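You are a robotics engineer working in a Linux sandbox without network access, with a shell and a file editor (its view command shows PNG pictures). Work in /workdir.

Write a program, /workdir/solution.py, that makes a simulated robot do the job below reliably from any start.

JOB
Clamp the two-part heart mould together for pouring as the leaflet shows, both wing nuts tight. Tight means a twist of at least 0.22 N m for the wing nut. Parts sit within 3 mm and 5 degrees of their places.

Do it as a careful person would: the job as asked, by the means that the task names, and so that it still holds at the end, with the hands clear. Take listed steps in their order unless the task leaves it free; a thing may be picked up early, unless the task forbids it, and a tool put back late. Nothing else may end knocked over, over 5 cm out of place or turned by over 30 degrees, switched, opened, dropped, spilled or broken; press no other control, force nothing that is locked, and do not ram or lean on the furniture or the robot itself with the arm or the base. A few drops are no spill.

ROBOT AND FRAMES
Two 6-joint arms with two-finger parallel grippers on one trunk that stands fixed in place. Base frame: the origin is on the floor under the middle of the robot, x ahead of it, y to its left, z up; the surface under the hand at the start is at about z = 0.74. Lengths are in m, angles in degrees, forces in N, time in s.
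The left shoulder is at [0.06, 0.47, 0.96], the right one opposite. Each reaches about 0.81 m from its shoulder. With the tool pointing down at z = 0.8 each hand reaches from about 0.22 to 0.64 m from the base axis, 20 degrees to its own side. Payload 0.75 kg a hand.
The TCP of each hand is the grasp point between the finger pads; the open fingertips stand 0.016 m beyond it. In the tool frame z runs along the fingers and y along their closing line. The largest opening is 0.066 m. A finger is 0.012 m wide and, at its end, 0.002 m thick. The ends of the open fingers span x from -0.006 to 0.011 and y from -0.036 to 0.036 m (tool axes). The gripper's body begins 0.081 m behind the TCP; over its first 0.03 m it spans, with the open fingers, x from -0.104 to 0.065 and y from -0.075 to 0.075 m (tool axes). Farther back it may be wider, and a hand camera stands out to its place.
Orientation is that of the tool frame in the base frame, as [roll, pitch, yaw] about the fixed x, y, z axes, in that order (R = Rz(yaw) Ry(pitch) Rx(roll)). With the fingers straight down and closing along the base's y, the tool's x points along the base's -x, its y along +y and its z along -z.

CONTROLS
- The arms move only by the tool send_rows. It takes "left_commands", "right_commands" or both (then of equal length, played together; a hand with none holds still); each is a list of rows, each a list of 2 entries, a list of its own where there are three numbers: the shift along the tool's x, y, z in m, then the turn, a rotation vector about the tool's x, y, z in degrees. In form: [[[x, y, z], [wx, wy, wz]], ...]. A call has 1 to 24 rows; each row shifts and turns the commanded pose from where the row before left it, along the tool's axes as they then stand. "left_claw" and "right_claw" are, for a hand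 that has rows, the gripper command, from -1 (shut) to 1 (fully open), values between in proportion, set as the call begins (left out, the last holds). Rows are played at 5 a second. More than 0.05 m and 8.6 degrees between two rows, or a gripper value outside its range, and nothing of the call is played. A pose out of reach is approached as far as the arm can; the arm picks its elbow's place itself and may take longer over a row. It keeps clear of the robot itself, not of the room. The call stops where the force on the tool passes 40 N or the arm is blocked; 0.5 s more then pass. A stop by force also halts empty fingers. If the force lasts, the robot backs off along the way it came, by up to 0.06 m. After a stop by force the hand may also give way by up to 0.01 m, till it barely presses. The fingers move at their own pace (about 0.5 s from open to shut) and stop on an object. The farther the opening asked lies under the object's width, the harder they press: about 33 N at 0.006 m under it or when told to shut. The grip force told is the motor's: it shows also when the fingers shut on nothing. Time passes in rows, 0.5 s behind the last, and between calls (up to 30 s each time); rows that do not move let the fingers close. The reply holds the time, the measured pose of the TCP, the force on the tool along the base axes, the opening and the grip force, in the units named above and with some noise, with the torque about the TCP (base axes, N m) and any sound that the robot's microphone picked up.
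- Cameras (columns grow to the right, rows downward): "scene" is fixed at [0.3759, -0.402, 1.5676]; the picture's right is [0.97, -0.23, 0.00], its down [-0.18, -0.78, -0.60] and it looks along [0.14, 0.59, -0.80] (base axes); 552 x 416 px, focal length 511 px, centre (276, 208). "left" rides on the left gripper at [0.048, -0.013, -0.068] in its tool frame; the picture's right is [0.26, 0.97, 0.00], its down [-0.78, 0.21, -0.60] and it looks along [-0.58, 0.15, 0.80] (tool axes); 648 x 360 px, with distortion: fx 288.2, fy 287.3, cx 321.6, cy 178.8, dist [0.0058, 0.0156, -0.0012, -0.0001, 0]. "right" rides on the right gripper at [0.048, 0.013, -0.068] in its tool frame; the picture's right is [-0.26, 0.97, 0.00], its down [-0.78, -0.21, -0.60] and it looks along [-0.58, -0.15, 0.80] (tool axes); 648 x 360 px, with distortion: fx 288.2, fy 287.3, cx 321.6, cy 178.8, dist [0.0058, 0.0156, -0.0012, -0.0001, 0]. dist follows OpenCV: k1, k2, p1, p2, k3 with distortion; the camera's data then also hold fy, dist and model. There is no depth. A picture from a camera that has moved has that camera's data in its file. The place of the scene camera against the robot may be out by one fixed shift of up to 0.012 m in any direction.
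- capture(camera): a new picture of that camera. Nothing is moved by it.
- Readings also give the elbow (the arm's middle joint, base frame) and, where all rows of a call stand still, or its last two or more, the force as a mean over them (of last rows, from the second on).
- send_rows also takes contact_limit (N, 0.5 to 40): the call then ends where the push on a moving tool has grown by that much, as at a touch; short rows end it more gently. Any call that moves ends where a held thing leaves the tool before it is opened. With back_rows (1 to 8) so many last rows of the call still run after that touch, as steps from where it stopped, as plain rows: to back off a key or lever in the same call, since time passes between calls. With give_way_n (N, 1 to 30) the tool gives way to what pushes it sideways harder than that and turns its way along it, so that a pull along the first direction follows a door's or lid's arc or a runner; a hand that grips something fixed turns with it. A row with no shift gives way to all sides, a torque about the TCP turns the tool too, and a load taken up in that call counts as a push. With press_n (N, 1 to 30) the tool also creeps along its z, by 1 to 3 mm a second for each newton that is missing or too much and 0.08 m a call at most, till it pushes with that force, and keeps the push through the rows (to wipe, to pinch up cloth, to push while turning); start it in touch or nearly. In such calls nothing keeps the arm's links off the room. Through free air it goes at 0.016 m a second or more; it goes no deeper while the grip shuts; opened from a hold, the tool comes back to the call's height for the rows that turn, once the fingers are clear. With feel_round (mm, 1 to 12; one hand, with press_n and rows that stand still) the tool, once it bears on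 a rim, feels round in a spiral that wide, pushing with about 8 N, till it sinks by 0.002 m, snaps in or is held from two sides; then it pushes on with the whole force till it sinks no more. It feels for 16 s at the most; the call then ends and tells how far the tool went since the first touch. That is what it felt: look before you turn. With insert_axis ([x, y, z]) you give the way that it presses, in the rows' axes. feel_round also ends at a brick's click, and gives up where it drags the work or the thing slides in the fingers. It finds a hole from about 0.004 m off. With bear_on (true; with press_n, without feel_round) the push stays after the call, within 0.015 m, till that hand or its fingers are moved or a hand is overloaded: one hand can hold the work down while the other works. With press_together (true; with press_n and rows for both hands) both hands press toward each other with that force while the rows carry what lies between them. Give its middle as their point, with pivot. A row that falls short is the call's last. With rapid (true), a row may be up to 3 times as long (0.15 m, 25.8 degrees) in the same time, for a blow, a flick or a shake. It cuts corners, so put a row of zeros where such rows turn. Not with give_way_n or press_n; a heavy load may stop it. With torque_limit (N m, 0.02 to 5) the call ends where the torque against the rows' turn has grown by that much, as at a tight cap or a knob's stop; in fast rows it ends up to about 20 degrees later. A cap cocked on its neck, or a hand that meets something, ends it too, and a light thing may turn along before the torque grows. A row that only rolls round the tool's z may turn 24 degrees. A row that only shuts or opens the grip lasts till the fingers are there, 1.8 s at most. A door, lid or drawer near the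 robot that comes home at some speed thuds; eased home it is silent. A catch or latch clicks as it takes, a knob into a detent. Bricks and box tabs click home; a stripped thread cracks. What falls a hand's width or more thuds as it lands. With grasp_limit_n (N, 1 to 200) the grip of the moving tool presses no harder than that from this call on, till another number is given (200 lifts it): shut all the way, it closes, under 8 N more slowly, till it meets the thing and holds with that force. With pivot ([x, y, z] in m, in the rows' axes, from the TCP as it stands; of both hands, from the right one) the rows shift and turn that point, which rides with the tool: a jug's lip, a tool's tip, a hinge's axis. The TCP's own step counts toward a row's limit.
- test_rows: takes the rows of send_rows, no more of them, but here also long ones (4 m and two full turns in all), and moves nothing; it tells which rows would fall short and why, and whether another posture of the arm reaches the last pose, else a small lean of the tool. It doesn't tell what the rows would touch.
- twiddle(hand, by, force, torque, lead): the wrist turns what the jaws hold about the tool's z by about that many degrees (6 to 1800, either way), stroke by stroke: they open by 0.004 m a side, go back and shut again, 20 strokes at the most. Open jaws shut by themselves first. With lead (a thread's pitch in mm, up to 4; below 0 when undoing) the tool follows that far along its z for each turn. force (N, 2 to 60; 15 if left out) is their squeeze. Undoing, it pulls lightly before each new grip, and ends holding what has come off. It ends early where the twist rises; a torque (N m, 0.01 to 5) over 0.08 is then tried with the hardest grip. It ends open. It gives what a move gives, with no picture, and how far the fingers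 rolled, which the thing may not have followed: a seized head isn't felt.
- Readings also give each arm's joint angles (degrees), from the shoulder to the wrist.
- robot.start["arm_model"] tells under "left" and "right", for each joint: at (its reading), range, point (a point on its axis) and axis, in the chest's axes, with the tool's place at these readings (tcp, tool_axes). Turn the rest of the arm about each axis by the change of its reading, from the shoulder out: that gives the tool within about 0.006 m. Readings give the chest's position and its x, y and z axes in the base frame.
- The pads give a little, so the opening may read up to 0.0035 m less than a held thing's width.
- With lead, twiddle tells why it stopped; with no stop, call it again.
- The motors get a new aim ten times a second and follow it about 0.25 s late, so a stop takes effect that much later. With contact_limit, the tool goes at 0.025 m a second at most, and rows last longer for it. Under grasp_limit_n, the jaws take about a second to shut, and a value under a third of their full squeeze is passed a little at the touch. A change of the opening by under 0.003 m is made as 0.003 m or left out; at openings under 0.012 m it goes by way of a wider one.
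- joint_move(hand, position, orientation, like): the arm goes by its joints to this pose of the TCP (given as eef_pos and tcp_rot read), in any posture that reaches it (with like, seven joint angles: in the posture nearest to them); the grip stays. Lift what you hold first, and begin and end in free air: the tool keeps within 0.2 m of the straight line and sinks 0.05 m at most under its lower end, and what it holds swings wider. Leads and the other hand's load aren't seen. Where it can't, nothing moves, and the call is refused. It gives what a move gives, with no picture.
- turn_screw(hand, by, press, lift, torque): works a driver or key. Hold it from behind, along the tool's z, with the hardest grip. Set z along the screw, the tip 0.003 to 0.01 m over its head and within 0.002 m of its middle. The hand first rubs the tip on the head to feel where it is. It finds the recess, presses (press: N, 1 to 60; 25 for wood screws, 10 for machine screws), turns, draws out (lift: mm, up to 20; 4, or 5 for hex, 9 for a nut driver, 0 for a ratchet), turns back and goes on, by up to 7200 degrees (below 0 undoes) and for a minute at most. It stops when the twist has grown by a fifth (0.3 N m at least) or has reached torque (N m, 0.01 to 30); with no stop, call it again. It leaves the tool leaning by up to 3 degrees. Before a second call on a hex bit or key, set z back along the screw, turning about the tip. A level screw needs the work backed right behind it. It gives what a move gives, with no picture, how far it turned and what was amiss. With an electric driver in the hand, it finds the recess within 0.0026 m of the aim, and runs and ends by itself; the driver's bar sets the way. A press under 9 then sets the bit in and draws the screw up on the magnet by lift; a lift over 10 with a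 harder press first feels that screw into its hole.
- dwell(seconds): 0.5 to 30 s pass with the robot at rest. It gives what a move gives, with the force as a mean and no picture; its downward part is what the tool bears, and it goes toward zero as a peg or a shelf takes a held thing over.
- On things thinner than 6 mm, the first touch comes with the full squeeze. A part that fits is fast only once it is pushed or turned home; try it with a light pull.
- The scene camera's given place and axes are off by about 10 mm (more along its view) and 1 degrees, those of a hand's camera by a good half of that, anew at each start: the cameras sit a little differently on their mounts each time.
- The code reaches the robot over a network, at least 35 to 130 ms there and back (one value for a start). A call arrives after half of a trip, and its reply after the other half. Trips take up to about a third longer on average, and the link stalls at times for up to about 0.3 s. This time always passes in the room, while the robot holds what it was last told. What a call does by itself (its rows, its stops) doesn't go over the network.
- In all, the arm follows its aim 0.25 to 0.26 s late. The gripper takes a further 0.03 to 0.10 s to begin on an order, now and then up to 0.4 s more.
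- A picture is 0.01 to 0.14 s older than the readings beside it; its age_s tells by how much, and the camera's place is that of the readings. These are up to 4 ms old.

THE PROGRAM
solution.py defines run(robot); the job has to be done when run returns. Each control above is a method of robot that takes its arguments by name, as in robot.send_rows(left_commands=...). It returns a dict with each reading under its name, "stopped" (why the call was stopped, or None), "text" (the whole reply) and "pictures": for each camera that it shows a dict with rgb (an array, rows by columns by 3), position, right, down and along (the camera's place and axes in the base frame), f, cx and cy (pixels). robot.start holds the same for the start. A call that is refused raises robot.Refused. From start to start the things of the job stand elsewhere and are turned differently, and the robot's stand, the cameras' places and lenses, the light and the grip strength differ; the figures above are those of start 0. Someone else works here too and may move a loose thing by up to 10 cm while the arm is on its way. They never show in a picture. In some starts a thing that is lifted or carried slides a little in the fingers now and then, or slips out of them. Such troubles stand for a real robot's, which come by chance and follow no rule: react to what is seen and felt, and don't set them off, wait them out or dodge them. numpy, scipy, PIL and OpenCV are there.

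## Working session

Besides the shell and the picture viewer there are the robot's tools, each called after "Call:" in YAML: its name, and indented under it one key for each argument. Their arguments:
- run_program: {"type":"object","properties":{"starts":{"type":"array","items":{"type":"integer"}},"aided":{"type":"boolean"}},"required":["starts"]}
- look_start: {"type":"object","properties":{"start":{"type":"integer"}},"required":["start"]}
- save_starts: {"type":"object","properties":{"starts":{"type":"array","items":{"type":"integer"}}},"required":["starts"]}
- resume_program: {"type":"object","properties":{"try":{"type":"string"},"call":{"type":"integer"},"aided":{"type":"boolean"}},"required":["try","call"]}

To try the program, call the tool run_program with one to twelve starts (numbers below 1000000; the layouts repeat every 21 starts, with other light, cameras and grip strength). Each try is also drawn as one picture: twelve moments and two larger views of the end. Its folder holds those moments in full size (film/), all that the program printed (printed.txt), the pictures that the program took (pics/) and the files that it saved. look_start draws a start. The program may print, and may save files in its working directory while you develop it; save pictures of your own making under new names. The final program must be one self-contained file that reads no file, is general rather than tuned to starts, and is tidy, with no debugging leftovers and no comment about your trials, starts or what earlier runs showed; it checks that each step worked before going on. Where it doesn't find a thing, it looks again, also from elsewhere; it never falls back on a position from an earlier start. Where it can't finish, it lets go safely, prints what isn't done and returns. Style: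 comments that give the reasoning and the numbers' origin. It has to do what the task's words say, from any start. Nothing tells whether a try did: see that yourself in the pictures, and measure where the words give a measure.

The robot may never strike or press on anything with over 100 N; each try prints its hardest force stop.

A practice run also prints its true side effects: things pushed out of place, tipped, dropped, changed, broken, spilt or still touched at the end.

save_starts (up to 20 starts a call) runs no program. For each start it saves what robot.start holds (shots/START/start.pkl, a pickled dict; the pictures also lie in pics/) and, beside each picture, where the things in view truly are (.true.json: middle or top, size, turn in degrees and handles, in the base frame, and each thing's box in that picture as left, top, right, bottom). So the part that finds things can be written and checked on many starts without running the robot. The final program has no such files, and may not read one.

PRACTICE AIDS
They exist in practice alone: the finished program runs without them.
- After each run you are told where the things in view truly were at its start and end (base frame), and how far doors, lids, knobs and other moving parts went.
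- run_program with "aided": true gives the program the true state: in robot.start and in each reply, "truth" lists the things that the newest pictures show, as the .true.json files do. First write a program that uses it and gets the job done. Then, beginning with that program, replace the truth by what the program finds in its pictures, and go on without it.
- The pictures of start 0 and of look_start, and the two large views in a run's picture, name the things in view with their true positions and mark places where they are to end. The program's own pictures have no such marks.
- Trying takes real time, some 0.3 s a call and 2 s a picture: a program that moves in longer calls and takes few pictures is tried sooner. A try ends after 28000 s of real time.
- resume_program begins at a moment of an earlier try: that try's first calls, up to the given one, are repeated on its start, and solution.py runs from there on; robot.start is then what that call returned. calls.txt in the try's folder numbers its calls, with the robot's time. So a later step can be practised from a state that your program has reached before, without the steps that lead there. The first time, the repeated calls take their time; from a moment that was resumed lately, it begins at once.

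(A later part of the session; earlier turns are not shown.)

```bash
cd /workdir/dev; cat src/e_plan.py src/f_arm.py
```

```text
# ---------------------------------------------------------------- room for the hand

WIDEST = 0.066


def finger_points(opening):
    """Points all over both fingers, in the tool's frame."""
    points = []
    for z in (16.5, 11, 5, -2, -10, -19, -29, -40, -52, -65):
        back, front = np.interp(z, [-60, -39.5, 16.5], [-28, -22, -1.8]), np.interp(z, [-50, -24.5, 16.5], [22, 16.3, 8.2])
        outer = np.interp(z, [-70, -24.5, 16.5], [42, 19.7, 2])
        points.append(grid(np.linspace(back, front, 3), np.linspace(0, outer, 2 if z > -15 else 3), [z]))
    return np.vstack([finger(np.vstack(points), side, opening) for side in (-1, 1)]) * MM


# The gripper's rail, the box on one side of it, the camera on the other, and the wrist.
BODY = np.vstack([grid([-28, 0, 28], np.linspace(-75, 75, 8), [-78]),
                  grid([-104, -84, -64, -44], [-24, 0, 24], [-81]), grid([-104], [-24, 0, 24], [-105, -130]),
                  grid([40, 64], [-28, -10, 10, 28], [-56]), grid([66], [-28, 0, 28], [-80, -105]),
                  grid([-45, 0, 45], [-45, 0, 45], [-140, -200])]) * MM


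class Relief:
    """Height map of all that stands on the table, but for one thing and what the hands hold."""

    def __init__(self, world, without=None):
        heights = world.clutter.copy()
        for name in world.things():
            if name != without and world.parent[name] not in HANDS:
                for V, _ in shape_of(name).pieces:
                    points, mask = apply(world.where(name), V), np.zeros(MAP_SIZE, np.float32)
                    cells = np.round((points[:, :2] - MAP_CORNER) / CELL).astype(np.int32)[:, ::-1]
                    cv2.fillConvexPoly(mask, cv2.convexHull(cells), points[:, 2].max() - TABLE)
                    heights = np.maximum(heights, mask)
        # Widened, so that nothing slips between the points that stand for the hand.
        self.near, self.wide = (TABLE + cv2.dilate(heights, cv2.getStructuringElement(cv2.MORPH_ELLIPSE, (k, k))) for k in (5, 15))

    @staticmethod
    def above(heights, poses, points):
        """How far the lowest of the points stays over the map, for each pose."""
        points = apply(poses, points)
        i, j = (np.clip(((points[..., k] - MAP_CORNER[k]) / CELL + 0.5).astype(int), 0, MAP_SIZE[k] - 1) for k in (0, 1))
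        return (points[..., 2] - heights[i, j]).min(-1)

    def gap(self, tools, opening):
        """Room under a hand at work: the fingers may come close, the body keeps 8 mm more."""
        return np.minimum(self.above(self.near, tools, finger_points(opening)), self.above(self.wide, tools, BODY) - 0.008)

    def gap_in_passing(self, tools, opening, load):
        return self.above(self.wide, tools, np.vstack([finger_points(opening), BODY, load]))


def bulk(kind):
    """Points on the box round a part, no more than 15 mm apart."""
    low, high = SHAPES[kind].corners.min(0), SHAPES[kind].corners.max(0)
    return grid(*[np.linspace(a, b, int((b - a) / 0.015) + 2) for a, b in zip(low, high)])


def strain(world, hand, tools):
    """Cost of the arm's posture; infinite where it is out of reach or near a joint's end.

    Close to full stretch the tool's height wanders by millimetres, and with the wrist nearly
    straight its first and last joints swing wildly.
    """
    q, reach = world.joints_for(hand, tools)
    _, shoulder, elbow, roll, bend, spin = np.moveaxis(deg(q), -1, 0)
    possible = ((reach < 0.597) & (shoulder < 66) & (elbow < 155) & (np.abs(roll) < 105)
                & (bend > 14) & (bend < 121) & (np.abs(spin) < 167))
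    excess = [(reach - 0.54) / 0.025, np.abs(roll) / 70, (35 - bend) / 15, (bend - 105) / 15, (np.abs(spin) - 150) / 15]
    shunned = sum(8 * np.exp(-(np.abs(q - other).max(-1) / rad(15)) ** 2) for h, other in world.shunned if h == hand)
    return np.where(possible, sum(np.maximum(x, 0) ** 2 for x in excess) + shunned, np.inf)


def lean(tools):
    return deg(np.arccos(np.clip(-tools[..., 2, 2], -1, 1)))


def effort(world, relief, hand, tools, opening):
    """Cost of working at these tool poses, with the ways in and out: straight up, and back along the fingers."""
    cost = strain(world, hand, tools) + (lean(tools) / 28) ** 2
    for away in (lambda T: raised(T, 0.04), lambda T: T @ shift(z=-0.05)):
        ok = np.isfinite(cost)
        cost[ok] += 0.2 * strain(world, hand, away(tools[ok]))
    for back in (0, 0.015, 0.03):
        for part in np.array_split(np.flatnonzero(np.isfinite(cost)), len(cost) // 5000 + 1):
            cost[part] += np.where(relief.gap(tools[part] @ shift(z=-back), opening) < -0.2 * MM, np.inf, 0)
    return cost


# ---------------------------------------------------------------- grasps

def grasp(point, angle, depth, flip):
    """Tool pose in a part's frame, closing along its y, with `point` `depth` mm behind the fingertips.

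    The tool leans `angle` degrees from the part's z, and `flip` chooses the camera's side.
    """
    return shift(*np.array(point) * MM) @ turn(1, np.pi + rad(angle)) @ turn(2, np.pi * flip) @ shift(-PADS[0], 0, (depth - 16.5) * MM)


def flat_grasps(lowest, offsets=(0,)):
    """Across a slab's width, the lower corner of the fingertips `lowest` mm over its underside."""
    return [(grasp((x, 0, lowest + 5 * abs(np.sin(rad(a)))), a, 0, 0), abs(x) / 25)
            for x in offsets for a in range(-50, 51, 5)]


def askew(point, swivel, cant, angle):
    """A grasp that is turned by `swivel` about the vertical and tipped by `cant` toward one finger.

    The lower corner of the higher fingertip is level with `point`.
    """
    drop = 5 * abs(np.sin(rad(angle))) - 30 * abs(np.sin(rad(cant)))
    return shift(*np.array(point) * MM) @ shift(z=drop * MM) @ turn(2, rad(swivel)) @ turn(0, rad(cant)) @ grasp((0, 0, 0), angle, 0, 0)


def rough_flat_grasps(offsets, heights, swivels):
    return [(askew((x, 0, z), swivel, cant, angle), (swivel / 14) ** 2 + (cant / 8) ** 2 + (x / offsets[-1]) ** 2 + (z - heights[0]) / 8)
            for x, z, swivel, cant, angle in grid(np.r_[offsets, -np.array(offsets[1:])], heights, np.r_[swivels, -np.array(swivels[1:])],
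                                                  [0, -6, 6, -12, 12], [0, -15, 15, -30, 30, -36, 36, -40, 40, -44, 44, -48, 48])]


class Grip:
    """How a kind of part is taken: the opening before, the width read when it is held, and the grasps with their costs.

    Rough grasps are off centre or askew. They reach farther, but only serve to fetch a part nearer.
    """

    def __init__(self, opening, width, symmetries, grasps, rough=()):
        self.opening, self.width, self.symmetries = opening, width, np.array(symmetries)
        self.grasps, self.costs = (np.array(column) for column in zip(*grasps))
        self.rough, self.rough_costs = (np.array(column) for column in zip(*(rough or grasps)))


EITHER_WAY, SPINS = [np.eye(4), HALF_TURN], turn(2, rad(np.arange(0, 360, 10)))
GRIPS = {
    # The fingertips stay over the fence, over the pink half and over the blue half, which is wider than the bar.
    "pink": Grip(WIDEST, (0.051, 0.057), EITHER_WAY, flat_grasps(7), rough_flat_grasps([0, 15, 30], [4, 9, 14], [0, 7, 14, 20])),
    "blue": Grip(WIDEST, (0.051, 0.057), EITHER_WAY, flat_grasps(6), rough_flat_grasps([0, 15, 30], [4, 8.5, 13], [0, 7, 14, 20])),
    "bar": Grip(0.058, (0.040, 0.045), EITHER_WAY, flat_grasps(1.8, (0, -20, 20, -40, 40)),
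                rough_flat_grasps([0, 30, 55, 76], [-1, 1.8, 3.5], [0, 10, 20, 28])),
    # A standing pin is taken near its top. A lying one leaves room only for the very tips.
    "pin": Grip(0.024, (0.003, 0.0065), [*SPINS, *(SPINS @ shift(z=34 * MM) @ turn(0, np.pi))],
                [(grasp((0, 0, 28.5), a, 5.5, f), 0) for a in range(0, 56, 5) for f in (0, 1)]
                + [(grasp((-2.4, 0, 25), a, -5 * np.cos(rad(a)) / np.sin(rad(a)), f), 2) for a in (50, 55, 60, 90) for f in (0, 1)]),
    # A nut is taken by its wing tips, from any side: that lets it be stood up.
    "nut": Grip(0.054, (0.0345, 0.040), EITHER_WAY,
                [(turn(2, np.pi / 2) @ grasp((0, 0, 15), a, d, f), c) for a in range(0, 181, 5) for f in (0, 1) for d, c in [(5.5, 0), (4, 1)]],
                [(turn(0, -np.pi / 2) @ askew((0, -z, -6.9), 90 + side * swivel, 0, angle), cost) for side in (-1, 1) for angle in range(-45, 46, 5)
                 for swivel, z, cost in [(12, 14, 0.5), (24, 13, 2), (66, 9, 3), (78, 8, 1.5), (90, 8, 1)]]
                + [(turn(2, np.pi / 2) @ grasp((0, 0, 13), a, 2.5, f), 1) for a in range(65, 171, 5) for f in (0, 1)]),
    "funnel": Grip(WIDEST, (0.044, 0.050), SPINS, [(grasp((0, 0, 45), a, 8, f), 0) for a in range(0, 66, 5) for f in (0, 1)])}

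# How a part may be set down on the way: (tilt when let go, tilt it comes to rest in, cost of the detour).
# A nut let go up to some 45 degrees off upright falls onto its foot, which spares the hand that much lean.
DETOURS = dict(pink=[(0, 0, 3)], blue=[(0, 0, 3)], bar=[(0, 0, 4)], pin=[(0, 0, 7), (90, 90, 6)],
               nut=[(0, 0, 3), (18, 0, 3.3), (33, 0, 4.5), (90, 90, 4), (117, 117, 6)], funnel=[(0, 0, 6), (65, 65, 8)])


# Where fingertips can drag a slab (mm from its middle): in a heart, in a hole, or on the bar where its rest bears it.
HOOKS = dict(pink=[-PIN_HOLE, PIN_HOLE], blue=[-PIN_HOLE, 0, PIN_HOLE], bar=[-45, 45])


def dragged(pose, lever, pull, gyration):
    """Where a sliding slab ends up when a point at `lever` from its middle is pulled along."""
    for _ in range(8):
        aside = np.array([-lever[1], lever[0]])
        step = np.linalg.solve(np.eye(2) + np.outer(aside, aside) / gyration**2, pull / 8)
        spin = aside @ step / gyration**2
        pose, lever = nudged(pose, np.r_[step, 0, 0, 0, spin]), turn(2, spin)[:2, :2] @ lever
    return pose


class Route:
    """The cheapest way to get a thing to a goal pose, with either hand and as many new grips as it takes."""

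    def __init__(self, world, name, goal):
        self.world, self.name, self.kind, self.grip = world, name, kind_of(name), GRIPS[kind_of(name)]
        self.lead_to(goal)
        self.origin, self.tries = world.where(name), 0
        self.rough, self.opening, grasps = False, self.grip.opening, self.grip.grasps
        taking = self.costs(self.pose())[0] + np.tile(self.grip.costs, 2)
        total = direct = taking + self.at_goal()
        if total.min() > 4.5:  # below that no detour can be cheaper
            total = taking + self.with_detours()
        if total.min() > 14:
            fetching = self.costs(self.pose(), grasps=self.grip.rough, opening=WIDEST)[0] + np.tile(self.grip.rough_costs, 2)
            fetching += 5 + min([onward.min() for *_, onward in self.stops], default=np.inf)
            if fetching.min() < total.min():
                total, grasps, self.rough, self.opening = fetching, self.grip.rough, True, WIDEST
        self.cost, self.hand, self.grasp = total.min(), HANDS[total.argmin() // len(grasps)], grasps[total.argmin() % len(grasps)]
        self.direct, self.pull = self.cost >= direct.min(), None
        if self.cost > 30 and self.kind in HOOKS:
            self.plan_drag()

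    def plan_drag(self):
        """Shut fingertips reach farther than a grasp. Pressed on a slab, they draw it in to where it can be taken."""
        world, T, drags = self.world, self.pose(), []
        top, whole = shape_of(self.name).corners[:, 2].max() / MM, Relief(world)
        for hand, x in itertools.product(HANDS, HOOKS[self.kind]):
            grasps = np.array([shift(x * MM) @ turn(2, rad(yaw)) @ grasp((0, 0, top + 5 * np.sin(rad(a))), a, 0, flip)
                               for yaw, a, flip in grid(np.arange(0, 360, 10), np.arange(0, 51, 5), [0, 1])])
            pressing = effort(world, whole, hand, raised(T @ grasps, MM), 0)
            lever, homeward = T[:2, 0] * x * MM, np.arctan2(*(world.pose[hand + " shoulder"] - T)[1::-1, 3])
            for angle, length in grid(homeward + rad([0, -30, 30]), [0.028, 0.04]) if np.isfinite(pressing.min()) else ():
                pull = length * np.array([np.cos(angle), np.sin(angle), 0])
                costs = pressing + 0.3 * effort(world, self.relief, hand, shift(*pull) @ T @ grasps, 0)
                end = dragged(T, lever, pull[:2], 0.55 * shape_of(self.name).radius)
                if np.isfinite(costs.min()) and self.relief.above(self.relief.wide, end, bulk(self.kind)) > -MM:
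                    taking = self.costs(end, grasps=self.grip.rough, opening=WIDEST)[0] + np.tile(self.grip.rough_costs, 2)
                    # Where one pull doesn't bring it within reach, another will follow.
                    drags.append((costs.min() + min(taking.min(), 25) + 40 * length, hand, grasps[costs.argmin()], pull, end))
        if drags:
            self.cost, self.hand, self.grasp, self.pull, self.end = min(drags, key=lambda drag: drag[0])
            self.direct, self.opening = False, 0

    def pose(self):
        """The pose that grasps refer to. A lying nut that has rolled onto one wing is taken as if it lay level."""
        T = self.world.where(self.name)
        if self.kind == "nut" and abs(T[2, 2]) < 0.8:
            return T @ turn(2, -np.arctan(T[2, 0] / T[2, 1]))
        return T

    def lead_to(self, goal):
        self.goals = goal @ (SPINS[:18] if self.kind == "nut" else np.eye(4)[None])  # a nut fits at any turn
        self.relief, self.stops = Relief(self.world, self.name), []

    def at_goal(self):
        return self.costs(np.eye(4), self.goals).min(0) + np.tile(self.awkward(self.grip.grasps), 2)

    def awkward(self, grasps):
        """Lean counts twice where the part has to fit. And a pin that leans toward the camera hides its own tip."""
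        return (lean(grasps) / 25) ** 2 + 14 * (self.kind == "pin") * (grasps[..., 2, 0] > 0.16)

    def costs(self, pose, spots=np.eye(4)[None], grasps=None, hands=HANDS, opening=None):
        """Cost of each hand and grasp (columns) at the thing in a pose, carried over to each spot (rows)."""
        grasps, opening = self.grip.grasps if grasps is None else grasps, opening or self.grip.opening
        tools = pose @ self.grip.symmetries[:, None] @ grasps
        turns, which = np.nonzero(lean(tools) < 58)
        lowest = apply(spots[0] @ tools[turns, which], np.vstack([finger_points(opening), BODY]))[..., 2].min(-1)
        turns, which = turns[lowest > TABLE - 0.2 * MM], which[lowest > TABLE - 0.2 * MM]
        tools = (spots[:, None] @ tools[turns, which]).reshape(-1, 4, 4)
        out = np.full((len(hands), len(grasps), len(spots)), np.inf)
        for h, hand in enumerate(hands):
            np.minimum.at(out[h], which, effort(self.world, self.relief, hand, tools, opening).reshape(len(spots), -1).T)
        return out.reshape(-1, len(spots)).T

    def with_detours(self):
        """Cost to the goal from each hand and grasp, by value iteration over the free spots of the table."""
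        tables = []
        for dropped, rested, cost in DETOURS[self.kind]:
            yaws = [0] if rested == 0 and self.kind in ROUND else np.arange(0, 360 if dropped else 180, 20)
< truncated 5 characters >       step = 0.03 if self.kind == "bar" else 0.045  # there are few places for the long bar
            x, y, yaw = grid(np.arange(0.24, 0.58, step), np.arange(-0.405, 0.41, step), rad(yaws)).T
            spots, put, get = on_table(x, y, yaw), resting(self.kind, dropped), resting(self.kind, rested)
            points = apply(get, bulk(self.kind))
            spots = spots[self.relief.above(self.relief.wide, spots, points * [1.05, 1.15, 0]) > -MM]
            if len(spots):
                taking = self.costs(get, spots)
                tables.append((spots, put, get, taking if dropped == rested else self.costs(put, spots), taking, cost))
        ahead = direct = self.at_goal()
        for _ in range(4):
            self.stops = [(spots, put, get, cost + (taking + np.tile(self.grip.costs, 2) + ahead).min(1))
                          for spots, put, get, _, taking, cost in tables]
            ahead = np.min([direct] + [(table[3] + stop[3][:, None]).min(0) for table, stop in zip(tables, self.stops)], 0)
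        return ahead

    def best_turn(self, poses, grasp):
        """Of all poses that look like these, the one that suits the hand best with this grasp, and its cost."""
        poses = (poses[..., None, :, :] @ self.grip.symmetries).reshape(-1, 4, 4)
        costs = effort(self.world, self.relief, self.hand, poses @ grasp, self.opening)
        return poses[costs.argmin()], costs.min()

    def destination(self, aside):
        """Where to take the thing as it now sits in the hand: (pose, pose it will come to rest in, or None at the goal)."""
        held, here = inv(self.world.pose[self.name]), self.world.where(self.name)[:2, 3]
        pose, cost = self.best_turn(raised(self.goals, 0.002), held)  # a grip that is this much too deep does no harm
        cost += np.inf if self.rough or aside else self.awkward(held)
        if not self.stops and cost > 12:
            self.with_detours()
        options = [(cost, raised(pose, -0.002), None)]
        for spots, put, get, onward in self.stops:
            # Where the fingertips stand out under the part, it is let go that much over the table.
            over = MM - min(0, apply(put @ self.grip.symmetries @ held, finger_points(self.opening))[..., 2].min(1).max())
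            if over < 0.014:
                costs = self.costs(raised(put, over), spots, held[None], [self.hand], self.opening)[:, 0] + onward + (over / 0.004) ** 2
                k = (costs + np.linalg.norm(spots[:, :2, 3] - here, axis=1)).argmin()
                pose = self.best_turn(raised(spots[k] @ put, over), held)[0]
                options.append((costs[k], raised(pose, -MM), spots[k] @ get @ inv(raised(spots[k] @ put, over)) @ pose))
        cost, pose, rest = min(options, key=lambda option: option[0])
        return (pose, rest) if np.isfinite(cost) else (self.origin, self.origin)


# ---------------------------------------------------------------- moving an arm

class Trouble(Exception):
    """A step did not work out. The job looks again and tries it anew."""


class Refusal(Trouble):
    """The robot would not make a move."""


DOWN = np.array([0, 0, -1.0])


def tool_reading(reply, hand):
    return frame(reply[hand + "_eef_pos"], Rotation.from_euler("xyz", reply[hand + "_tcp_rot"], degrees=True).as_matrix())


def camera_reading(data):
    return frame(data["position"], Rotation.from_matrix(np.c_[data["right"], data["down"], data["along"]]).as_matrix())


def shoulder_of(start, hand):
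    return shift(*np.round(np.add(start["arm_model"][hand]["point"][1], start["chest position"]), 3))


def mount_of(start, hand):
    return inv(tool_reading(start, hand)) @ camera_reading(start["pictures"][hand])


def across(way, length):
    """Weights for the errors that count on a line of approach. A turn about it counts at a lever of `length`."""
    weights = np.zeros((6, 6))
    weights[:3, :3], weights[3:, 3:] = np.eye(3) - np.outer(way, way), length * np.outer(way, way) + 0.005 * np.eye(3)
    return weights


class Arm:
    """Drives one arm by its joints, with the sag and the friction of each joint allowed for."""

    def __init__(self, robot, world, hand):
        self.robot, self.world, self.hand = robot, world, hand
        self.shoulder, self.mount = shoulder_of(robot.start, hand), mount_of(robot.start, hand)
        self.mirror = np.array([-1, 1, 1, -1, 1, -1] if hand == "left" else [1] * 6)  # how the readings count each joint
        self.read(robot.start)
        self.command = self.q

    @property
    def q(self):
        return self.world.q[self.hand]

    @property
    def tool(self):
        return self.world.where(self.hand)

    @property
    def width(self):
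        return self.world.opening[self.hand]

    def band(self, q):
        return friction_band(q, 0.2 * (self.world.held(self.hand) in SOFT))

    def locate(self, tool):
        """The pose readings are finer than those of the joints, so the joint angles are taken from them."""
        q = inverse(inv(self.shoulder) @ tool)[0]
        if self.reply[self.hand + "_joint angles"][5] < 0:
            q = q * [1, 1, 1, 1, -1, 1] - np.pi * np.sign(q) * [0, 0, 0, 1, 0, 1]
        self.world.moved(self.hand, q)

    def read(self, reply):
        self.reply = reply
        self.locate(tool_reading(reply, self.hand))
        self.world.opening[self.hand] = reply[self.hand + "_grip_width"]

    def call(self, control, **arguments):
        """Gives whether the call ran to its end."""
        try:
            self.read(getattr(self.robot, control)(**arguments))
        except self.robot.Refused as refusal:
            note("REFUSED", refusal, deg(self.q), arguments)  #D
            raise Refusal(f"{control} was refused: {refusal}") from refusal
        stopped, held = self.reply["stopped"], self.world.held(self.hand)
        if stopped:
            note("STOP", stopped)  #D
            self.command = self.q
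        if held and self.width < 0.002:
            self.world.forget(held)
            raise Trouble(f"{held} slipped out")
        if stopped and (held or "passed its limit" in stopped):
            raise Trouble(stopped)
        return not stopped

    def aim(self, command, parts=2):
        """A long move that the robot refuses may still be possible in parts."""
        T, like = self.shoulder @ forward(command), np.insert(deg(command) * self.mirror, 2, 0)
        before, self.command = self.command, command
        try:
            return self.call("joint_move", hand=self.hand, position=T[:3, 3].tolist(), like=like.tolist(),
                             orientation=Rotation.from_matrix(T[:3, :3]).as_euler("xyz", degrees=True).tolist())
        except Refusal:
            self.command = before
            if parts == 0:
                self.world.shunned += [(self.hand, command)] * 3
                raise
            self.aim((before + command) / 2, parts - 1)
            return self.aim(command, parts - 1)

    def roll(self, angle, opening, pace=23, **limits):
        """Set the fingers, then turn the last joint alone by so many degrees, `pace` of them in a row."""
        count = min(int(np.ceil(abs(angle) / pace)), 21)
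        rows = [[[0, 0, 0], [0, 0, 0]]] * 3 + [[[0, 0, 0], [0, 0, angle / max(count, 1)]]] * count
        self.command = self.command + rad([0, 0, 0, 0, 0, angle])
        claw = float(np.clip(2 * opening / WIDEST - 1, -1, 1))
        return self.call("send_rows", **{self.hand + "_commands": rows, self.hand + "_claw": claw}, **limits)

    def grip(self, opening):
        if abs(self.width - opening) > 0.002:
            self.roll(0, opening)

    def look(self, survey=False):
        """Gives the names of the things that a new picture shows."""
        self.call("dwell", seconds=0.5)  # the soft joints settle only after a move has returned
        data = self.robot.capture(camera=self.hand)["pictures"][self.hand]
        self.locate(camera_reading(data) @ inv(self.mount))
        return self.world.see(self.hand, data, survey)

    def goto(self, q):
        """A joint that is to move is sent to the edge of its friction band, the others keep their strain."""
        middle, half = self.band(q)
        way, strained = q - self.q, np.clip(self.command - self.q - middle, -half, half)
        return self.aim(q + middle + np.where(np.abs(way) > rad(0.04), np.sign(way) * half, strained))

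    def joints(self, tool):
        """Joint angles for a pose in free air, drawn toward the shoulder and kept within the joints' ranges."""
        toward = np.r_[self.shoulder[:2, 3] - tool[:2, 3], 0]
        q, reach = self.world.joints_for(self.hand, shift(*np.outer(toward / np.linalg.norm(toward), np.arange(0, 0.2, 0.002))) @ tool)
        q = q[np.argmax((reach < 0.599) & (q[:, 1] < rad(68.5)))]
        return np.clip(q, rad([-170, -100, 5, -170, 3, -171]), rad([170, 68.5, 172, 170, 123, 171]))

    def travel(self, goal):
        """Go to a pose by the lowest way that clears everything, since a slip from low down does no harm."""
        relief, name = Relief(self.world), self.world.held(self.hand)
        load = apply(self.world.pose[name], bulk(kind_of(name))) if name else np.zeros((0, 3))
        ways, start, end = [], self.q, self.joints(goal)
        for up, down in sorted(itertools.product([0, 0.03, 0.06, 0.1, 0.15, 0.22], repeat=2), key=sum):
            way = [start] + [self.joints(raised(T, dz)) for T, dz in ((self.tool, up), (goal, down)) if dz] + [end]
            legs = [relief.gap_in_passing(self.world.tool_at(self.hand, np.linspace(a, b, 25)), self.width, load)
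                    for a, b in zip(way, way[1:])]
            gap = legs[1 if up else 0].min()
            if not up and not down and np.abs(end - start).max() < rad(12):  # a short step needs no more room than its ends have
                gap += max(0, 0.015 - min(legs[0][0], legs[0][-1]))
            ways.append((min(gap, 0.012), way))
            if gap >= 0.012:
                break
        gap, way = max(ways, key=lambda w: w[0])
        note("travel", len(way) - 1, round(gap, 3))  #D
        for q in way[1:]:
            self.goto(q)

    def withdraw(self, way, distances):
        """Move along a straight line. A short first step takes up the joints' slack, which would bend the line."""
        start = self.tool
        for distance in distances:
            self.goto(self.joints(shift(*way * distance) @ start))

    def miss(self, goal, point, q=None):
        """Shift of a point of the tool from where the goal has it, and the tool's turn from the goal's."""
        return difference(self.world.tool_at(self.hand, self.q if q is None else q) @ shift(*point), goal @ shift(*point))

    def solve(self, goal, point, joints, weights):
        """The joint angles that come nearest to the goal when only some joints move."""
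        q = self.q.copy()
        for _ in range(3):
            error = weights @ self.miss(goal, point, q)
            J = np.array([weights @ self.miss(goal, point, q + 1e-5 * np.eye(6)[j]) - error for j in joints]).T / 1e-5
            q[joints] -= np.linalg.lstsq(J, error, rcond=None)[0]
        return q

    def steer(self, goal, point):
        """The waist sticks and slips by a millimetre, so the wrist makes up for its small errors."""
        q = self.joints(goal)
        if abs(q[0] - self.q[0]) < rad(0.22) and np.abs(q - self.q).max() < rad(5):
            q = np.clip(self.solve(goal, point, [1, 2, 3, 4, 5], np.diag([1, 1, 1, 0.02, 0.02, 0.02])), q - rad(3), q + rad(3))
        self.goto(q)

    def align(self, goal, point, way, tolerance, length=0.0):
        """Bring a point of the tool onto its line of approach. The wrist's joints have the finest steps."""
        weights = across(way, length)
        trace = []  #D
        for _ in range(6):
            miss = self.miss(goal, point)
            error = np.linalg.norm(weights @ miss)
            trace.append(round(error / MM, 1))  #D
            if error < tolerance:
                break
            if error > 0.003 or np.linalg.norm(miss[3:]) > rad(2):
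                self.steer(shift(*way * (miss[:3] @ way)) @ goal, point)
            else:
                self.aim(self.command + self.solve(goal, point, [3, 4, 5], weights) - self.q)
        note("  align", trace)  #D

    def advance(self, goal, point, way, step, within=0.001, nudges=1):
        """Close in on a pose along a line, in measured steps. Gives the distance left where something stops the tool.

        Sent far beyond an obstacle, the soft wrist would give way sideways. So a stalled arm is only
        nudged down, by about 2 N.
        """
        stalls, left = 0, -self.miss(goal, point)[:3] @ way
        trace = []  #D
        while left > within and stalls <= nudges:
            if stalls:
                self.aim(self.command + rad([0, 0.22, 0.12, 0, 0, 0]))
            else:
                self.steer(shift(*way * min(step - left, 0)) @ goal, point)
            before, left = left, -self.miss(goal, point)[:3] @ way
            stalls = stalls + 1 if before - left < 0.0006 else 0
            trace.append(tuple((self.miss(goal, point)[:3] / MM).round(1).tolist()))  #D
        note("  advance", trace)  #D
        return left

    def settle(self, goal, point, length, within, least, most):
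        """Lower a part until it bears. Where that is on a rim, the wrist drags it to and fro until it drops in."""
        def sink(aside):
            return self.advance(shift(*aside, -0.0035) @ goal, point, DOWN, 0.003, nudges=0) - 0.0035

        left, drag, k = sink([0, 0]), 0.001, 0
        while k < least or left > within and k < most:
            k += 1
            # Steps by the golden angle cross the middle each time, and cover a disc of 2 mm radius evenly.
            aside, start = 0.00055 * np.sqrt(k) * np.array([np.cos(2.4 * k), np.sin(2.4 * k)]), self.miss(goal, point)[:2]
            way, spin = aside - start, 0.001 * np.sin(1.5 * k) / length if length else 0
            pulled = np.r_[aside + drag * way / np.linalg.norm(way), 0, 0, 0, spin]
            q = self.solve(nudged(goal @ shift(*point), pulled) @ shift(*-point), point, [3, 4, 5], across(DOWN, length))
            middle, half = self.band(q)
            self.aim(np.r_[self.command[:3] + rad([0, 0.015, 0]), (q + middle + np.sign(q - self.q) * half)[3:]])
            miss, before = self.miss(goal, point), left
            # The wrist yields about 1 mm to a newton, so it has to aim beyond the spot by as much as the rim drags.
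            left, drag = miss[2], np.clip(drag + 0.6 * (aside - miss[:2]) @ way / np.linalg.norm(way), 0, 0.0035)
            note("  feel", aside / MM, miss[:3] / MM, round(drag / MM, 1))  #D
            if before - left > 0.001:
                left = sink(miss[:2])
        if k:  # take the wrist's strain off the part
            self.aim(np.r_[self.command[:3], (self.q + self.band(self.q)[0])[3:]])
        return left
```

```bash
cd /workdir/dev; cat src/d_world.py
```

```text
# ---------------------------------------------------------------- what is known of the world

class Seat:
    """A part's place: on which other part, where on it (mm), from what height it is guided, and with how much play."""

    def __init__(self, layer, host, x, z, entry, play, length=0):
        self.layer, self.host, self.pose = layer, host, shift(x * MM, 0, z * MM)
        self.entry, self.play, self.length = entry * MM, play, length * MM


SEATS = {
    "pink": Seat(0, "base", 0, 12, 5, 0.5, 59),
    "pin 1": Seat(0, "pink", -PIN_HOLE, 3, 11, 0.2), "pin 2": Seat(0, "pink", PIN_HOLE, 3, 11, 0.2),
    "blue": Seat(1, "pink", 0, 20, 17, 0.7, PIN_HOLE),
    "bar": Seat(2, "base", 0, 50, 19, 0.5, STUD),
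    # A loose nut sinks nearly 4 mm onto its stud, until the threads meet.
    "nut 1": Seat(3, "base", -STUD, 65.35, 4, 0.2), "nut 2": Seat(3, "base", STUD, 65.35, 4, 0.2),
    "funnel": Seat(4, "bar", 0, -10.1, 18, 0.8)}
BAR_TOP, PITCH = 58 * MM, 1.25 * MM


def spread(mm, degrees):
    """Variances of a shift and a turn, from their deviations (one or three numbers each)."""
    return np.r_[np.broadcast_to(mm, 3) * MM, rad(np.broadcast_to(degrees, 3))] ** 2


def kind_of(name):
    return name.split()[0]


def shape_of(name):
    return SHAPES[kind_of(name)]


def resting(kind, tilt, height=0.0):
    """A part tilted about its x, with its middle over the origin and its lowest point at a height."""
    shape, T = SHAPES[kind], turn(0, rad(tilt))
    return shift(0, -(T[1, :3] @ shape.middle), height - apply(T, shape.corners)[:, 2].min()) @ T


# The ways in which a part can lie: as it is used, on its side, or upside down.
RESTS = {kind: [resting(kind, tilt) for tilt in tilts] for kind, tilts in dict(
    base=[0], pink=[0], blue=[0], bar=[0], block=[0], pin=[0, 90], nut=[90, 0, 117, 180], funnel=[0, 65, 180]).items()}
AREA = dict(base=17500e-6, pink=6600e-6, blue=6600e-6, bar=8200e-6, block=7500e-6, pin=80e-6, nut=350e-6, funnel=1800e-6)  # from above
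LOOK_ALIKE = dict(tan=["brown"], brown=["tan", "orange"], orange=["brown"], brass=["orange"])
ROUND, SOFT, SLABS = ("pin", "funnel"), ("pink", "blue"), ("base", "pink", "blue", "bar", "block")
PINS, NUTS = ("pin 1", "pin 2"), ("nut 1", "nut 2")
THINGS = ("base", "pink", "blue", "bar", "block", "funnel") + PINS + NUTS + ("rest",)
WORK_AREA = np.array([[0.16, -0.52], [0.80, 0.60]])
CELL, MAP_CORNER, MAP_SIZE = 0.002, np.array([0.0, -0.7]), (480, 700)  # maps of the table: rows along x, columns along y
PADS = np.array([3.2, 0, 11]) * MM  # where a held part sits in the tool's frame

# The readings are off by a constant of each joint, a misplaced shoulder and a misplaced camera.
# What those don't explain (SLACK) changes as the arm moves. All are deviations measured over many postures.
JOINT_ERROR = rad([0.5, 0.3, 0.35, 1.8, 1.5, 2.5]) ** 2
SHOULDER_ERROR, MOUNT_ERROR, SLACK = spread([4, 3, 2], 0.3), spread(6, 0.45), spread(0.35, 0.13)
ON_TABLE, SHOVED = spread([40, 40, 0.2], [0.15, 0.15, 15]), spread([6, 6, 0.3], [0.3, 0.3, 7])
LEANING = spread([0, 0, 5], [6, 6, 0])
SLIPPED, ASKEW, SPUN = spread([3, 0.2, 3], [0.5, 7, 0.5]), spread(3, 5), spread(0, [0, 0, 25])
SWUNG, PROUD = spread([1.5, 0.2, 2], [0.5, 18, 0.5]), spread([1.5, 1.5, 6], 1)  # a pin in the fingers, and at its hole
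# How well the pads fix a thing, in the tool's axes. Round edges fix it less well than flat sides.
GRIPPED = {None: spread([1, 0.15, 0.4], [0.4, 1, 0.25]), "pin": spread([0.4, 0.1, 0.4], [0.5, 2.5, 0.5]),
           "nut": spread([0.8, 0.6, 0.8], [4, 5, 4]), "funnel": spread([1, 0.2, 0.6], [1, 2.5, 1])}


class World:
    """One Kalman filter over the errors of both arms and the poses of all things.

    Each node has a pose in its parent's frame (the table, a hand or another thing) and six errors.
    A sighting of a known thing thus also corrects the arm that carries the camera.
    """

    def __init__(self, shoulders, mounts):
        names = [f"{hand}{part}" for hand in HANDS for part in (" shoulder", " joints", "", " camera")] + list(THINGS)
        self.slot = {name: slice(6 * k, 6 * k + 6) for k, name in enumerate(names)}
        self.P = np.zeros((6 * len(names),) * 2)
        self.parent, self.pose = {}, {}
        self.q, self.offsets = {h: np.zeros(6) for h in HANDS}, {h: np.zeros(6) for h in HANDS}
        self.opening, self.table_colour = dict.fromkeys(HANDS, 0.066), dict.fromkeys(HANDS)
        self.calibrated = []
        self.watched = None  # the thing being worked on, which is likelier than the others to have moved
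        self.doubted = []  # (kind, place) where a closer look has not shown a thing; twice rules the place out
        self.shunned = []  # (hand, joint angles) of postures that have led to trouble
        self.misses, self.last = dict.fromkeys(THINGS, 0), {}  # pictures that lacked a thing; where a lost one was
        self.proof = dict.fromkeys(THINGS, 0.0)  # how well the best picture has borne each thing out
        self.views, self.bare, self.clutter = [], np.zeros(MAP_SIZE, bool), np.zeros(MAP_SIZE, np.float32)
        for hand in HANDS:
            self.put(hand + " shoulder", None, shoulders[hand], SHOULDER_ERROR)
            self.put(hand + " joints", hand + " shoulder", np.eye(4), JOINT_ERROR)
            self.put(hand, hand + " joints", np.eye(4), SLACK)
            self.put(hand + " camera", hand, mounts[hand], MOUNT_ERROR)

    def put(self, name, parent, pose, variances):
        self.parent[name], self.pose[name] = parent, pose
        self.P[self.slot[name]] = self.P[:, self.slot[name]] = 0
        self.loosen(name, variances)

    def disturbance(self, name, variances):
        """Covariance of a shift and a turn.

        A held thing turns about the pads. As a nut turns, it rolls on the table, or sinks on its stud.
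        """
        A, variances = np.eye(6), variances * np.ones(6)
        if name in THINGS and self.parent[name] in HANDS:
            A[:3, 3:] = np.cross(np.eye(3), self.pose[name][:3, 3] - PADS).T
        A[2, 5] += self.on_stud(name) * PITCH / (2 * np.pi)
        roll = np.r_[0, 0, 0, self.pose[name][:2, 2], 0] * (name in NUTS and self.parent[name] is None)
        return A * variances @ A.T + 4 * variances[5] * np.outer(roll, roll)

    def loosen(self, name, variances):
        self.P[self.slot[name], self.slot[name]] += self.disturbance(name, variances)

    def forget(self, name):
        """What sits on a forgotten thing comes back with it."""
        self.last[name], self.misses[name], self.proof[name] = self.where(name), 0, 0.0
        del self.parent[name], self.pose[name]

    def doubt(self, name):
        """Forget a thing that may never have been where it seemed."""
        if self.knows(name):
            self.forget(name)
        if name in self.last:
            self.doubted.append((kind_of(name), self.last[name][:2, 3]))

    def knows(self, name):
        return name is None or name in self.pose and self.knows(self.parent[name])

    def things(self):
        return [name for name in THINGS if self.knows(name)]

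    def held(self, hand):
        return next((name for name in THINGS if self.parent.get(name) == hand), None)

    def stack(self):
        """The slabs of the mould so far, from the bottom up."""
        return ["base"] + [name for name in ("pink", "blue", "bar") if self.parent.get(name) == SEATS[name].host]

    def state(self):
        return dict(self.parent), dict(self.pose), dict(self.offsets), self.P.copy()

    def restore(self, state):
        self.parent, self.pose, self.offsets, self.P = map(copy.copy, state)

    def on_stud(self, name):
        return name in NUTS and self.parent.get(name) == "base"

    def shape(self, name):
        """The silicone halves give by 2 mm in a grip."""
        return shape_of(name).squeezed(53.9 * MM) if name in SOFT and self.parent[name] in HANDS else shape_of(name)

    def locate(self, name):
        """Pose in the base frame, and how the errors move it (as a twist about the frame's origin)."""
        if name is None:
            return np.eye(4), np.zeros((6, len(self.P)))
        T, J = self.locate(self.parent[name])
        if name.endswith("joints"):
            hand = name.split()[0]
            q = self.q[hand] + self.offsets[hand]
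            tool, shoulder = T @ forward(q), T[:3, 3]
            arm = T @ turn(2, q[0])
            elbow, wrist = arm @ turn(1, q[1] + KNEE) @ shift(z=UPPER), tool @ shift(z=-HAND) @ turn(2, -q[5])
            axes = np.array([arm[:3, 2], arm[:3, 1], arm[:3, 1], (arm @ turn(1, q[1] + q[2]))[:3, 2], wrist[:3, 1], wrist[:3, 2]])
            J[:, self.slot[name]] = np.c_[np.cross([shoulder, shoulder, elbow[:3, 3]] + [wrist[:3, 3]] * 3, axes), axes].T
            return tool, J
        R, T = T[:3, :3], T @ self.pose[name]
        J[:, self.slot[name]] = np.block([[R, np.cross(T[:3, 3], R.T).T], [np.zeros((3, 3)), R]])
        return T, J

    def where(self, name):
        return self.locate(name)[0]

    def relative(self, viewer, name):
        """A node's pose in another's frame, and how the errors nudge it."""
        (A, JA), (B, JB) = self.locate(viewer), self.locate(name)
        J = JB - JA
        return inv(A) @ B, np.vstack([A[:3, :3].T @ (J[:3] + np.cross(J[3:].T, B[:3, 3]).T), A[:3, :3].T @ J[3:]])

    def attach(self, name, parent):
        """Let a thing move with another parent from now on, where it is."""
        pose, J = self.relative(parent, name)
        F = np.eye(len(self.P))
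        F[self.slot[name]] = J
        self.P, self.parent[name], self.pose[name] = F @ self.P @ F.T, parent, pose

    def clamp(self, name, hand):
        """The shut pads have centred a thing between them and turned it flush with them. A nut's wing tips stick as they are."""
        self.attach(name, hand)
        R = self.pose[name][:3, :3]
        across = {"nut": np.eye(3)[1], **dict.fromkeys(ROUND, [0, 1, 0] - R[1, 2] * R[:, 2])}.get(kind_of(name), R[:, 1])
        axis = np.cross(across / np.linalg.norm(across), [0, np.sign(across[1]), 0])
        flush = twist(np.r_[PADS, axis / np.sinc(np.arcsin(np.linalg.norm(axis)) / np.pi)]) @ shift(*-PADS) @ self.pose[name]
        flush[1, 3] = 0
        index = np.arange(len(self.P))[self.slot[name]][[1, 3, 5]]
        self.pose[name], self.P[index], self.P[:, index] = flush, 0, 0
        self.loosen(name, GRIPPED.get(kind_of(name), GRIPPED[None]))

    def moved(self, hand, q):
        keep, slot = np.exp(-np.linalg.norm(q - self.q[hand]) / 0.4), self.slot[hand]
        self.q[hand], self.pose[hand] = q, twist(untwist(self.pose[hand]) * keep)
        self.P[slot] *= keep
        self.P[:, slot] *= keep
        self.loosen(hand, SLACK * (1 - keep**2))

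    def joints_for(self, hand, tool):
        """The joint readings at which the tool truly has these poses, and the wrist's reach there."""
        q, reach = inverse(inv(self.pose[hand + " shoulder"]) @ tool @ inv(self.pose[hand]))
        return q - self.offsets[hand], reach

    def tool_at(self, hand, q):
        return self.pose[hand + " shoulder"] @ forward(q + self.offsets[hand]) @ self.pose[hand]

    def fuse(self, camera, name, sighting, floor):
        """Iterated Kalman update. `floor` is the error of a sighting that no number of edges averages out."""
        soften = np.linalg.inv(np.eye(6) + sighting.information @ floor)
        information, pull = soften @ sighting.information, soften @ sighting.pull
        poses, offsets, x = dict(self.pose), dict(self.offsets), np.zeros(len(self.P))
        for _ in range(3):
            pose, J = self.relative(camera, name)
            gain = self.P @ J.T @ np.linalg.inv(np.eye(6) + information @ J @ self.P @ J.T)
            x = gain @ (pull + information @ (difference(sighting.pose, pose) + J @ x))
            self.pose = {n: nudged(T, x[self.slot[n]]) for n, T in poses.items()}
            self.offsets = {h: offsets[h] + x[self.slot[h + " joints"]] for h in HANDS}
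        self.P -= gain @ information @ J @ self.P
        self.P = (self.P + self.P.T) / 2

    # ------------------------------------------------------------ looking

    def see(self, hand, data, survey=False):
        """Update everything that a picture shows and search it for what is missing. Gives the names of what it shows."""
        picture, camera = Picture(data, self.table_colour[hand]), hand + " camera"
        self.table_colour[hand] = picture.table_colour
        self.picture, picture.sightings = picture, {}  #D
        if not self.held(hand):
            self.calibrate(picture, hand)
        picture.hide_fingers(inv(self.pose[camera]), self.opening[hand])
        self.follow_mould(picture, camera)
        shown = [name for name in self.things() if shape_of(name).colour and self.knows(name) and self.follow(picture, camera, name)]
        shown += [name for name in THINGS[:-1] if name not in self.pose and self.discover(picture, camera, name)]
        if survey:
            # A poor fit may be a look-alike, so the search for a better one goes on.
            shown += [name for name in THINGS[:-1] if 0 < self.proof[name] < 0.8 and self.parent[name] is None
                      and self.discover(picture, camera, name)]
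            self.views.append((hand, self.q[hand], picture))
            picture.keep_only("table")
        return shown

    def chart(self):
        """Map the unknown things: wherever the survey's pictures show neither bare table nor a known thing."""
        in_view = np.zeros(MAP_SIZE, bool)
        for hand, q, picture in self.views:
            eye, bare = inv(self.tool_at(hand, q) @ self.pose[hand + " camera"]), (picture.colours["table"] > 0.5).astype(np.uint8)
            known = np.zeros_like(bare)
            for name in self.things():
                for V, _ in shape_of(name).pieces:
                    picture.paint(known, apply(eye @ self.where(name), V), 1)
            cells = np.moveaxis(np.indices(MAP_SIZE), 0, -1) * CELL + MAP_CORNER
            points = apply(eye, np.dstack([cells, np.full(MAP_SIZE, TABLE)]))
            pixels = picture.project(points)
            seen = (picture.sample(picture.clear, pixels) > 0.99) & (points[..., 2] > 0)
            self.bare |= seen & (picture.sample(bare | cv2.dilate(known, np.ones((7, 7))), pixels) > 0)
            in_view |= seen
        # Specks of paint are no obstacle. The rest is taken as 40 mm high at its edge, and as steep as the leaflet.
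        taken = cv2.morphologyEx((~self.bare).astype(np.uint8), cv2.MORPH_OPEN, np.ones((5, 5)))
        inside = cv2.distanceTransform(taken, cv2.DIST_L2, 5) * CELL
        in_view[:round(0.22 / CELL)] = False
        self.clutter = (taken * np.minimum(0.04 + 1.8 * inside * in_view, 0.28)).astype(np.float32)
        self.clutter[:round(0.18 / CELL)] = 0.1  # the robot's own platform

    def sight(self, picture, camera, name, shape, upset=None):
        """The best fit of a node within what is known of its pose, widened by an upset: (thing, further variances)."""
        expected, J = self.relative(camera, name)
        pixel = np.linalg.norm(expected[:3, 3]) / picture.f[0]
        floor = np.diag(spread(0.2 * pixel / MM, 0.12))
        doubt = J @ self.P @ J.T + floor
        if upset:
            doubt += J[:, self.slot[upset[0]]] @ self.disturbance(*upset) @ J[:, self.slot[upset[0]]].T
        others = self.neighbours(camera, name) if name in THINGS else ()
        root = np.linalg.cholesky(doubt)
        blur = (np.linalg.norm(root[:3]) + shape.radius * np.linalg.norm(root[3:])) / pixel / 3
        start, rng = expected, np.random.default_rng(0)
        while blur > 0.8:  # narrow the search down, from blurred colour maps to sharp ones
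            tries = nudged(start, np.vstack([np.zeros(6), rng.normal(size=(500, 6)) @ root.T]))
            start = tries[outline_scores(picture, shape, tries, np.clip(round(blur), 1, 6), others).argmax()]
            root, blur = root / 3, blur / 3
        sighting = Sighting(picture, shape, expected, doubt, others, start)
        if upset:  # that search may overshoot a small slip
            sighting = max(sighting, Sighting(picture, shape, expected, doubt, others, reaches=(5, 3, 2)), key=lambda s: s.hits)
        sighting.floor = floor
        return sighting

    def neighbours(self, camera, name):
        """The things that may hide a part of this one."""
        eye, out = inv(self.where(camera)), []
        middle = apply(eye @ self.where(name), shape_of(name).middle[None])[0]
        for other in self.things():
            if other != name and shape_of(other).colour:
                T = eye @ self.where(other)
                centre = apply(T, shape_of(other).middle[None])[0]
                nearest = middle * np.clip(centre @ middle / (middle @ middle), 0, 1)
                if np.linalg.norm(centre - nearest) < shape_of(name).radius + shape_of(other).radius:
                    # A pin shows down to the floor of its heart.
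                    out.append((self.shape(other), T @ shift(z=-6 * MM * (name in PINS and other == "pink"))))
        return out

    def calibrate(self, picture, hand):
        """The fingers in the picture tell where the camera sits on the hand."""
        case = hand, round(self.opening[hand], 2)
        if self.calibrated.count(case) >= 3:  # more pictures at one opening would tell nothing new
            return
        sighting = self.sight(picture, hand + " camera", hand, finger_edges(self.opening[hand]))
        if sighting.support > 0.7 and sighting.surprise < 40:
            self.calibrated.append(case)
            self.fuse(hand + " camera", hand, sighting, sighting.floor)

    def framed(self, picture, camera, name):
        middle = apply(self.relative(camera, name)[0], shape_of(name).middle[None])[0]
        margin = (shape_of(name).radius + 0.02) / max(middle[2], 0.01) * picture.f
        return middle[2] > 0.03 and (np.abs(picture.project(middle) - picture.centre) < picture.centre + margin).all()

    def follow_mould(self, picture, camera):
        """A push moves the whole mould. Where it fits badly, each of its slabs may tell how far, and all of them judge that."""
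        slabs = [name for name in self.stack() if self.knows(name) and self.framed(picture, camera, name)]

        def agreement():
            sightings = [self.sight(picture, camera, name, shape_of(name)) for name in slabs]
            return sum(s.hits for s in sightings), sum(s.count for s in sightings)

        hits, count = agreement()
        if hits < 0.4 * count:
            enough, before, best = 1.7 * hits + 25, self.state(), self.state()
            for name in slabs:
                sighting = self.sight(picture, camera, name, shape_of(name), ("base", SHOVED))
                if sighting.trusted():
                    self.loosen("base", SHOVED)
                    self.fuse(camera, name, sighting, sighting.floor)
                    hits, count = agreement()
                    if hits > max(enough, 0.5 * count):
                        enough, best = hits, self.state()
                        note("  shoved", name, round(hits), count)  #D
                    self.restore(before)
            self.restore(best)

    def follow(self, picture, camera, name):
        shape, parent, watched = self.shape(name), self.parent[name], name == self.watched
        if not self.framed(picture, camera, name):
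            return False
        sighting = other = self.sight(picture, camera, name, shape)
        if sighting.support < (0.9 if watched else 0.6) or sighting.surprise > 30:
            # Beside the place where it is expected, try one that a push or a slip may have left it in.
            in_hand, at_seat = (SWUNG, PROUD) if name in PINS else (SLIPPED, SPUN if self.on_stud(name) else ASKEW)
            upset = in_hand if parent in HANDS else at_seat if parent else SHOVED
            other = self.sight(picture, camera, name, shape, (name, upset))
            better = other.hits > (1.12 if watched and upset is not PROUD else 1.4) * sighting.hits + 6 or sighting.surprise > 30
            if better and other.trusted() and (watched or other.support > 0.75 and other.in_view > 0.5):
                sighting = other
                self.loosen(name, upset)
                note("  upset", name)  #D
        picture.sightings[name] = sighting  #D
        absent = sighting.count > 30 and sighting.in_view > 0.35 and max(sighting.support, other.support) < 0.3
        if sighting.trusted():
            if watched or sighting.support > 0.6:
                self.fuse(camera, name, sighting, sighting.floor)
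            self.misses[name], self.proof[name] = 0, max(self.proof[name], sighting.score())
        elif (parent is None or name in PINS and parent not in HANDS) and absent:
            self.misses[name] += 1
            if self.misses[name] == 2:
                self.forget(name)
        return sighting.trusted()

    def perches(self, name):
        """The free places on other things where this one fits: (that thing, pose on it, variances)."""
        places, snug = [], spread([0.5, 0.5, 0.3], 1)
        if name in PINS:  # the holes at either end of the block
            places += [("block", shift(x * MM, 0, 8 * MM), snug) for x in (-45, -5, 5, 45)]
        if name in NUTS and name in self.last:  # anywhere along its stud
            places += [("base", SEATS[name].pose @ shift(z=z * MM) @ turn(2, rad(yaw)), spread([0.4, 0.4, 1.5], [4 * (z > 0)] * 2 + [9]))
                       for z, yaw in grid([3, 0, -3, -6], np.arange(0, 180, 20))]
        elif name in SEATS and name in self.last:
            places += [(SEATS[name].host, SEATS[name].pose, snug)]
        taken = [self.where(other)[:3, 3] for other in self.things() if kind_of(other) == kind_of(name)]
        places = [(place, (self.where(place[0]) @ place[1])[:3, 3]) for place in places if self.knows(place[0])]
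        # An empty hole can pass for a pin seen end on, so a lost thing is only sought on perches near where it was.
        return [place for place, point in places if all(np.linalg.norm(point - other) > 0.02 for other in taken)
                and (name not in self.last or np.linalg.norm(point[:2] - self.last[name][:2, 3]) < 0.12)]

    def patches(self, picture, camera, colour):
        """Size in pixels and line of sight of each patch of a colour that no known thing explains."""
        eye, mask = self.where(camera), (picture.colours[colour] * picture.clear > 0.55).astype(np.uint8)
        for other in self.things():
            if shape_of(other).colour in (colour, *LOOK_ALIKE.get(colour, ())):
                for V, _ in shape_of(other).pieces:
                    picture.paint(mask, apply(inv(eye) @ self.where(other), V), 0)
        _, _, stats, centres = cv2.connectedComponentsWithStats(cv2.morphologyEx(mask, cv2.MORPH_CLOSE, np.ones((3, 3))))
        rays = np.c_[(centres - picture.centre) / picture.f, np.ones(len(centres))] @ eye[:3, :3].T
        return [(area, ray) for area, ray in zip(stats[1:, cv2.CC_STAT_AREA], rays[1:]) if ray[2] < -0.3 and area > 20]

    def floors(self, name, eye, ray):
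        """Heights over the table of what a thing on this line of sight may lie on. Only one that has been moved leaves its own."""
        if name in self.stack()[1:]:
            return [dict(pink=12, blue=32, bar=50)[name] * MM]
        heights = [12 * MM * (name == "bar")]
        if name in self.last:
            heights += [0.0] * (name == "bar")
            for other in filter(self.knows, SLABS):
                T, V = self.where(other), shape_of(other).pieces[0][0]
                top = apply(T, V)[:, 2].max()
                point = apply(inv(T), (eye + (top - eye[2]) / ray[2] * ray)[None])[0]
                if (np.abs(point[:2]) < V[:, :2].max(0) + 0.01).all():
                    heights += [top - TABLE] + [top - TABLE - 6 * MM] * (other == "pink")  # in a heart
        return heights

    def ruled_out(self, name, place):
        """The leaflet shows pictures of all parts, so a lost one isn't sought inside what the map has as clutter."""
        return ((place < WORK_AREA[0]).any() or (place > WORK_AREA[1]).any()
                or name in self.last and place[0] > 0.22 and self.clutter[tuple(((place - MAP_CORNER) / CELL).astype(int))] > 0.05
                or sum(kind == kind_of(name) and np.linalg.norm(place - other) < 0.03 for kind, other in self.doubted) > 1)

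    def lying(self, picture, camera, name):
        """The likeliest ways in which a thing may lie at the unexplained patches of its colour."""
        kind, shape, eye, guesses = kind_of(name), shape_of(name), self.where(camera), []
        for area, ray in self.patches(picture, camera, shape.colour):
            for floor, rest in itertools.product(self.floors(name, eye[:3, 3], ray), RESTS[kind]):
                upright = rest[2, 2] ** 2 > 0.99
                height = apply(rest, shape.middle[None])[0, 2] * (1 + (upright and kind == "pin"))  # only a pin's top has its colour
                depth = (TABLE + floor + height - eye[2, 3]) / ray[2]
                place, pixel = (eye[:3, 3] + depth * ray)[:2], depth / picture.f[0]
                if not 0.3 < area * pixel**2 / AREA[kind] < 3.5 or self.ruled_out(name, place):
                    continue
                blur = np.clip(round(AREA[kind] ** 0.5 / pixel / 13), 1, 6)
                places = place + grid(*[[0, -1, 1, -2, 2, -3, 3]] * 2) * 1.3 * blur * pixel
                for yaw in [0] if upright and kind in ROUND else np.arange(0, 180 if upright else 360, 7.5 if upright else 15):
                    poses = on_table(*places.T, rad(yaw)) @ raised(rest, floor)
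                    scores = outline_scores(picture, shape, inv(eye) @ poses, blur, against=None if floor else "table")
                    guesses.append((scores.max() * (1 if rest is RESTS[kind][0] else 0.85), floor, poses[scores.argmax()]))
        # What has fallen onto something may lean on it.
        return [(None, pose, ON_TABLE / [64, 64, 1, 1, 1, 9] + LEANING * (name in self.last and (floor > 0 or name == "bar")))
                for score, floor, pose in sorted(guesses, key=lambda guess: -guess[0])[:4] if score > 0.2]

    def discover(self, picture, camera, name):
        """Search a picture for a thing. The base is sought by the slab on top of it."""
        best, before, face = None, self.state(), self.stack()[-1] if name == "base" else name
        for parent, pose, variances in self.perches(name) + self.lying(picture, camera, face):
            if face != name:
                pose, variances = raised(pose, TABLE - pose[2, 3]), ON_TABLE / [64, 64, 1, 1, 1, 9]
            if name in SLABS and name in self.last and (self.where(parent) @ pose)[:3, 0] @ self.last[name][:3, 0] < 0:
                pose = pose @ HALF_TURN  # so that what sits on it stays at the same end
            self.put(name, parent, pose, variances)
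            sighting = self.sight(picture, camera, face, shape_of(face))
            usual = parent or abs(pose[2, 2] - RESTS[kind_of(name)][0][2, 2]) < 0.1
            score = sighting.score() + 0.05 * bool(parent) - 0.12 * (not usual)
            enough = best[0] if best else max(0.55, self.proof[name] + 0.1)
            if sighting.trusted() and sighting.in_view > (0.35 if parent else 0.7) and score > enough:
                best = score, sighting, parent, pose, variances
        self.restore(before)
        if best is None or best[2] and best[1].support < (0.6 if name in NUTS else 0.72):
            return False
        self.proof[name], sighting, parent, pose, variances = best
        self.put(name, parent, pose, variances if parent else np.maximum(variances, ON_TABLE))
        self.fuse(camera, face, sighting, sighting.floor)
        picture.sightings[face] = sighting  #D
        note("  found", name, round(self.proof[name], 2), self.where(name)[:3, 3].round(3))  #D
        if name == "bar" and name not in self.last:
            self.put("rest", name, shift(z=-12 * MM), spread(0.1, 0.1))
            self.attach("rest", None)
        return True
```

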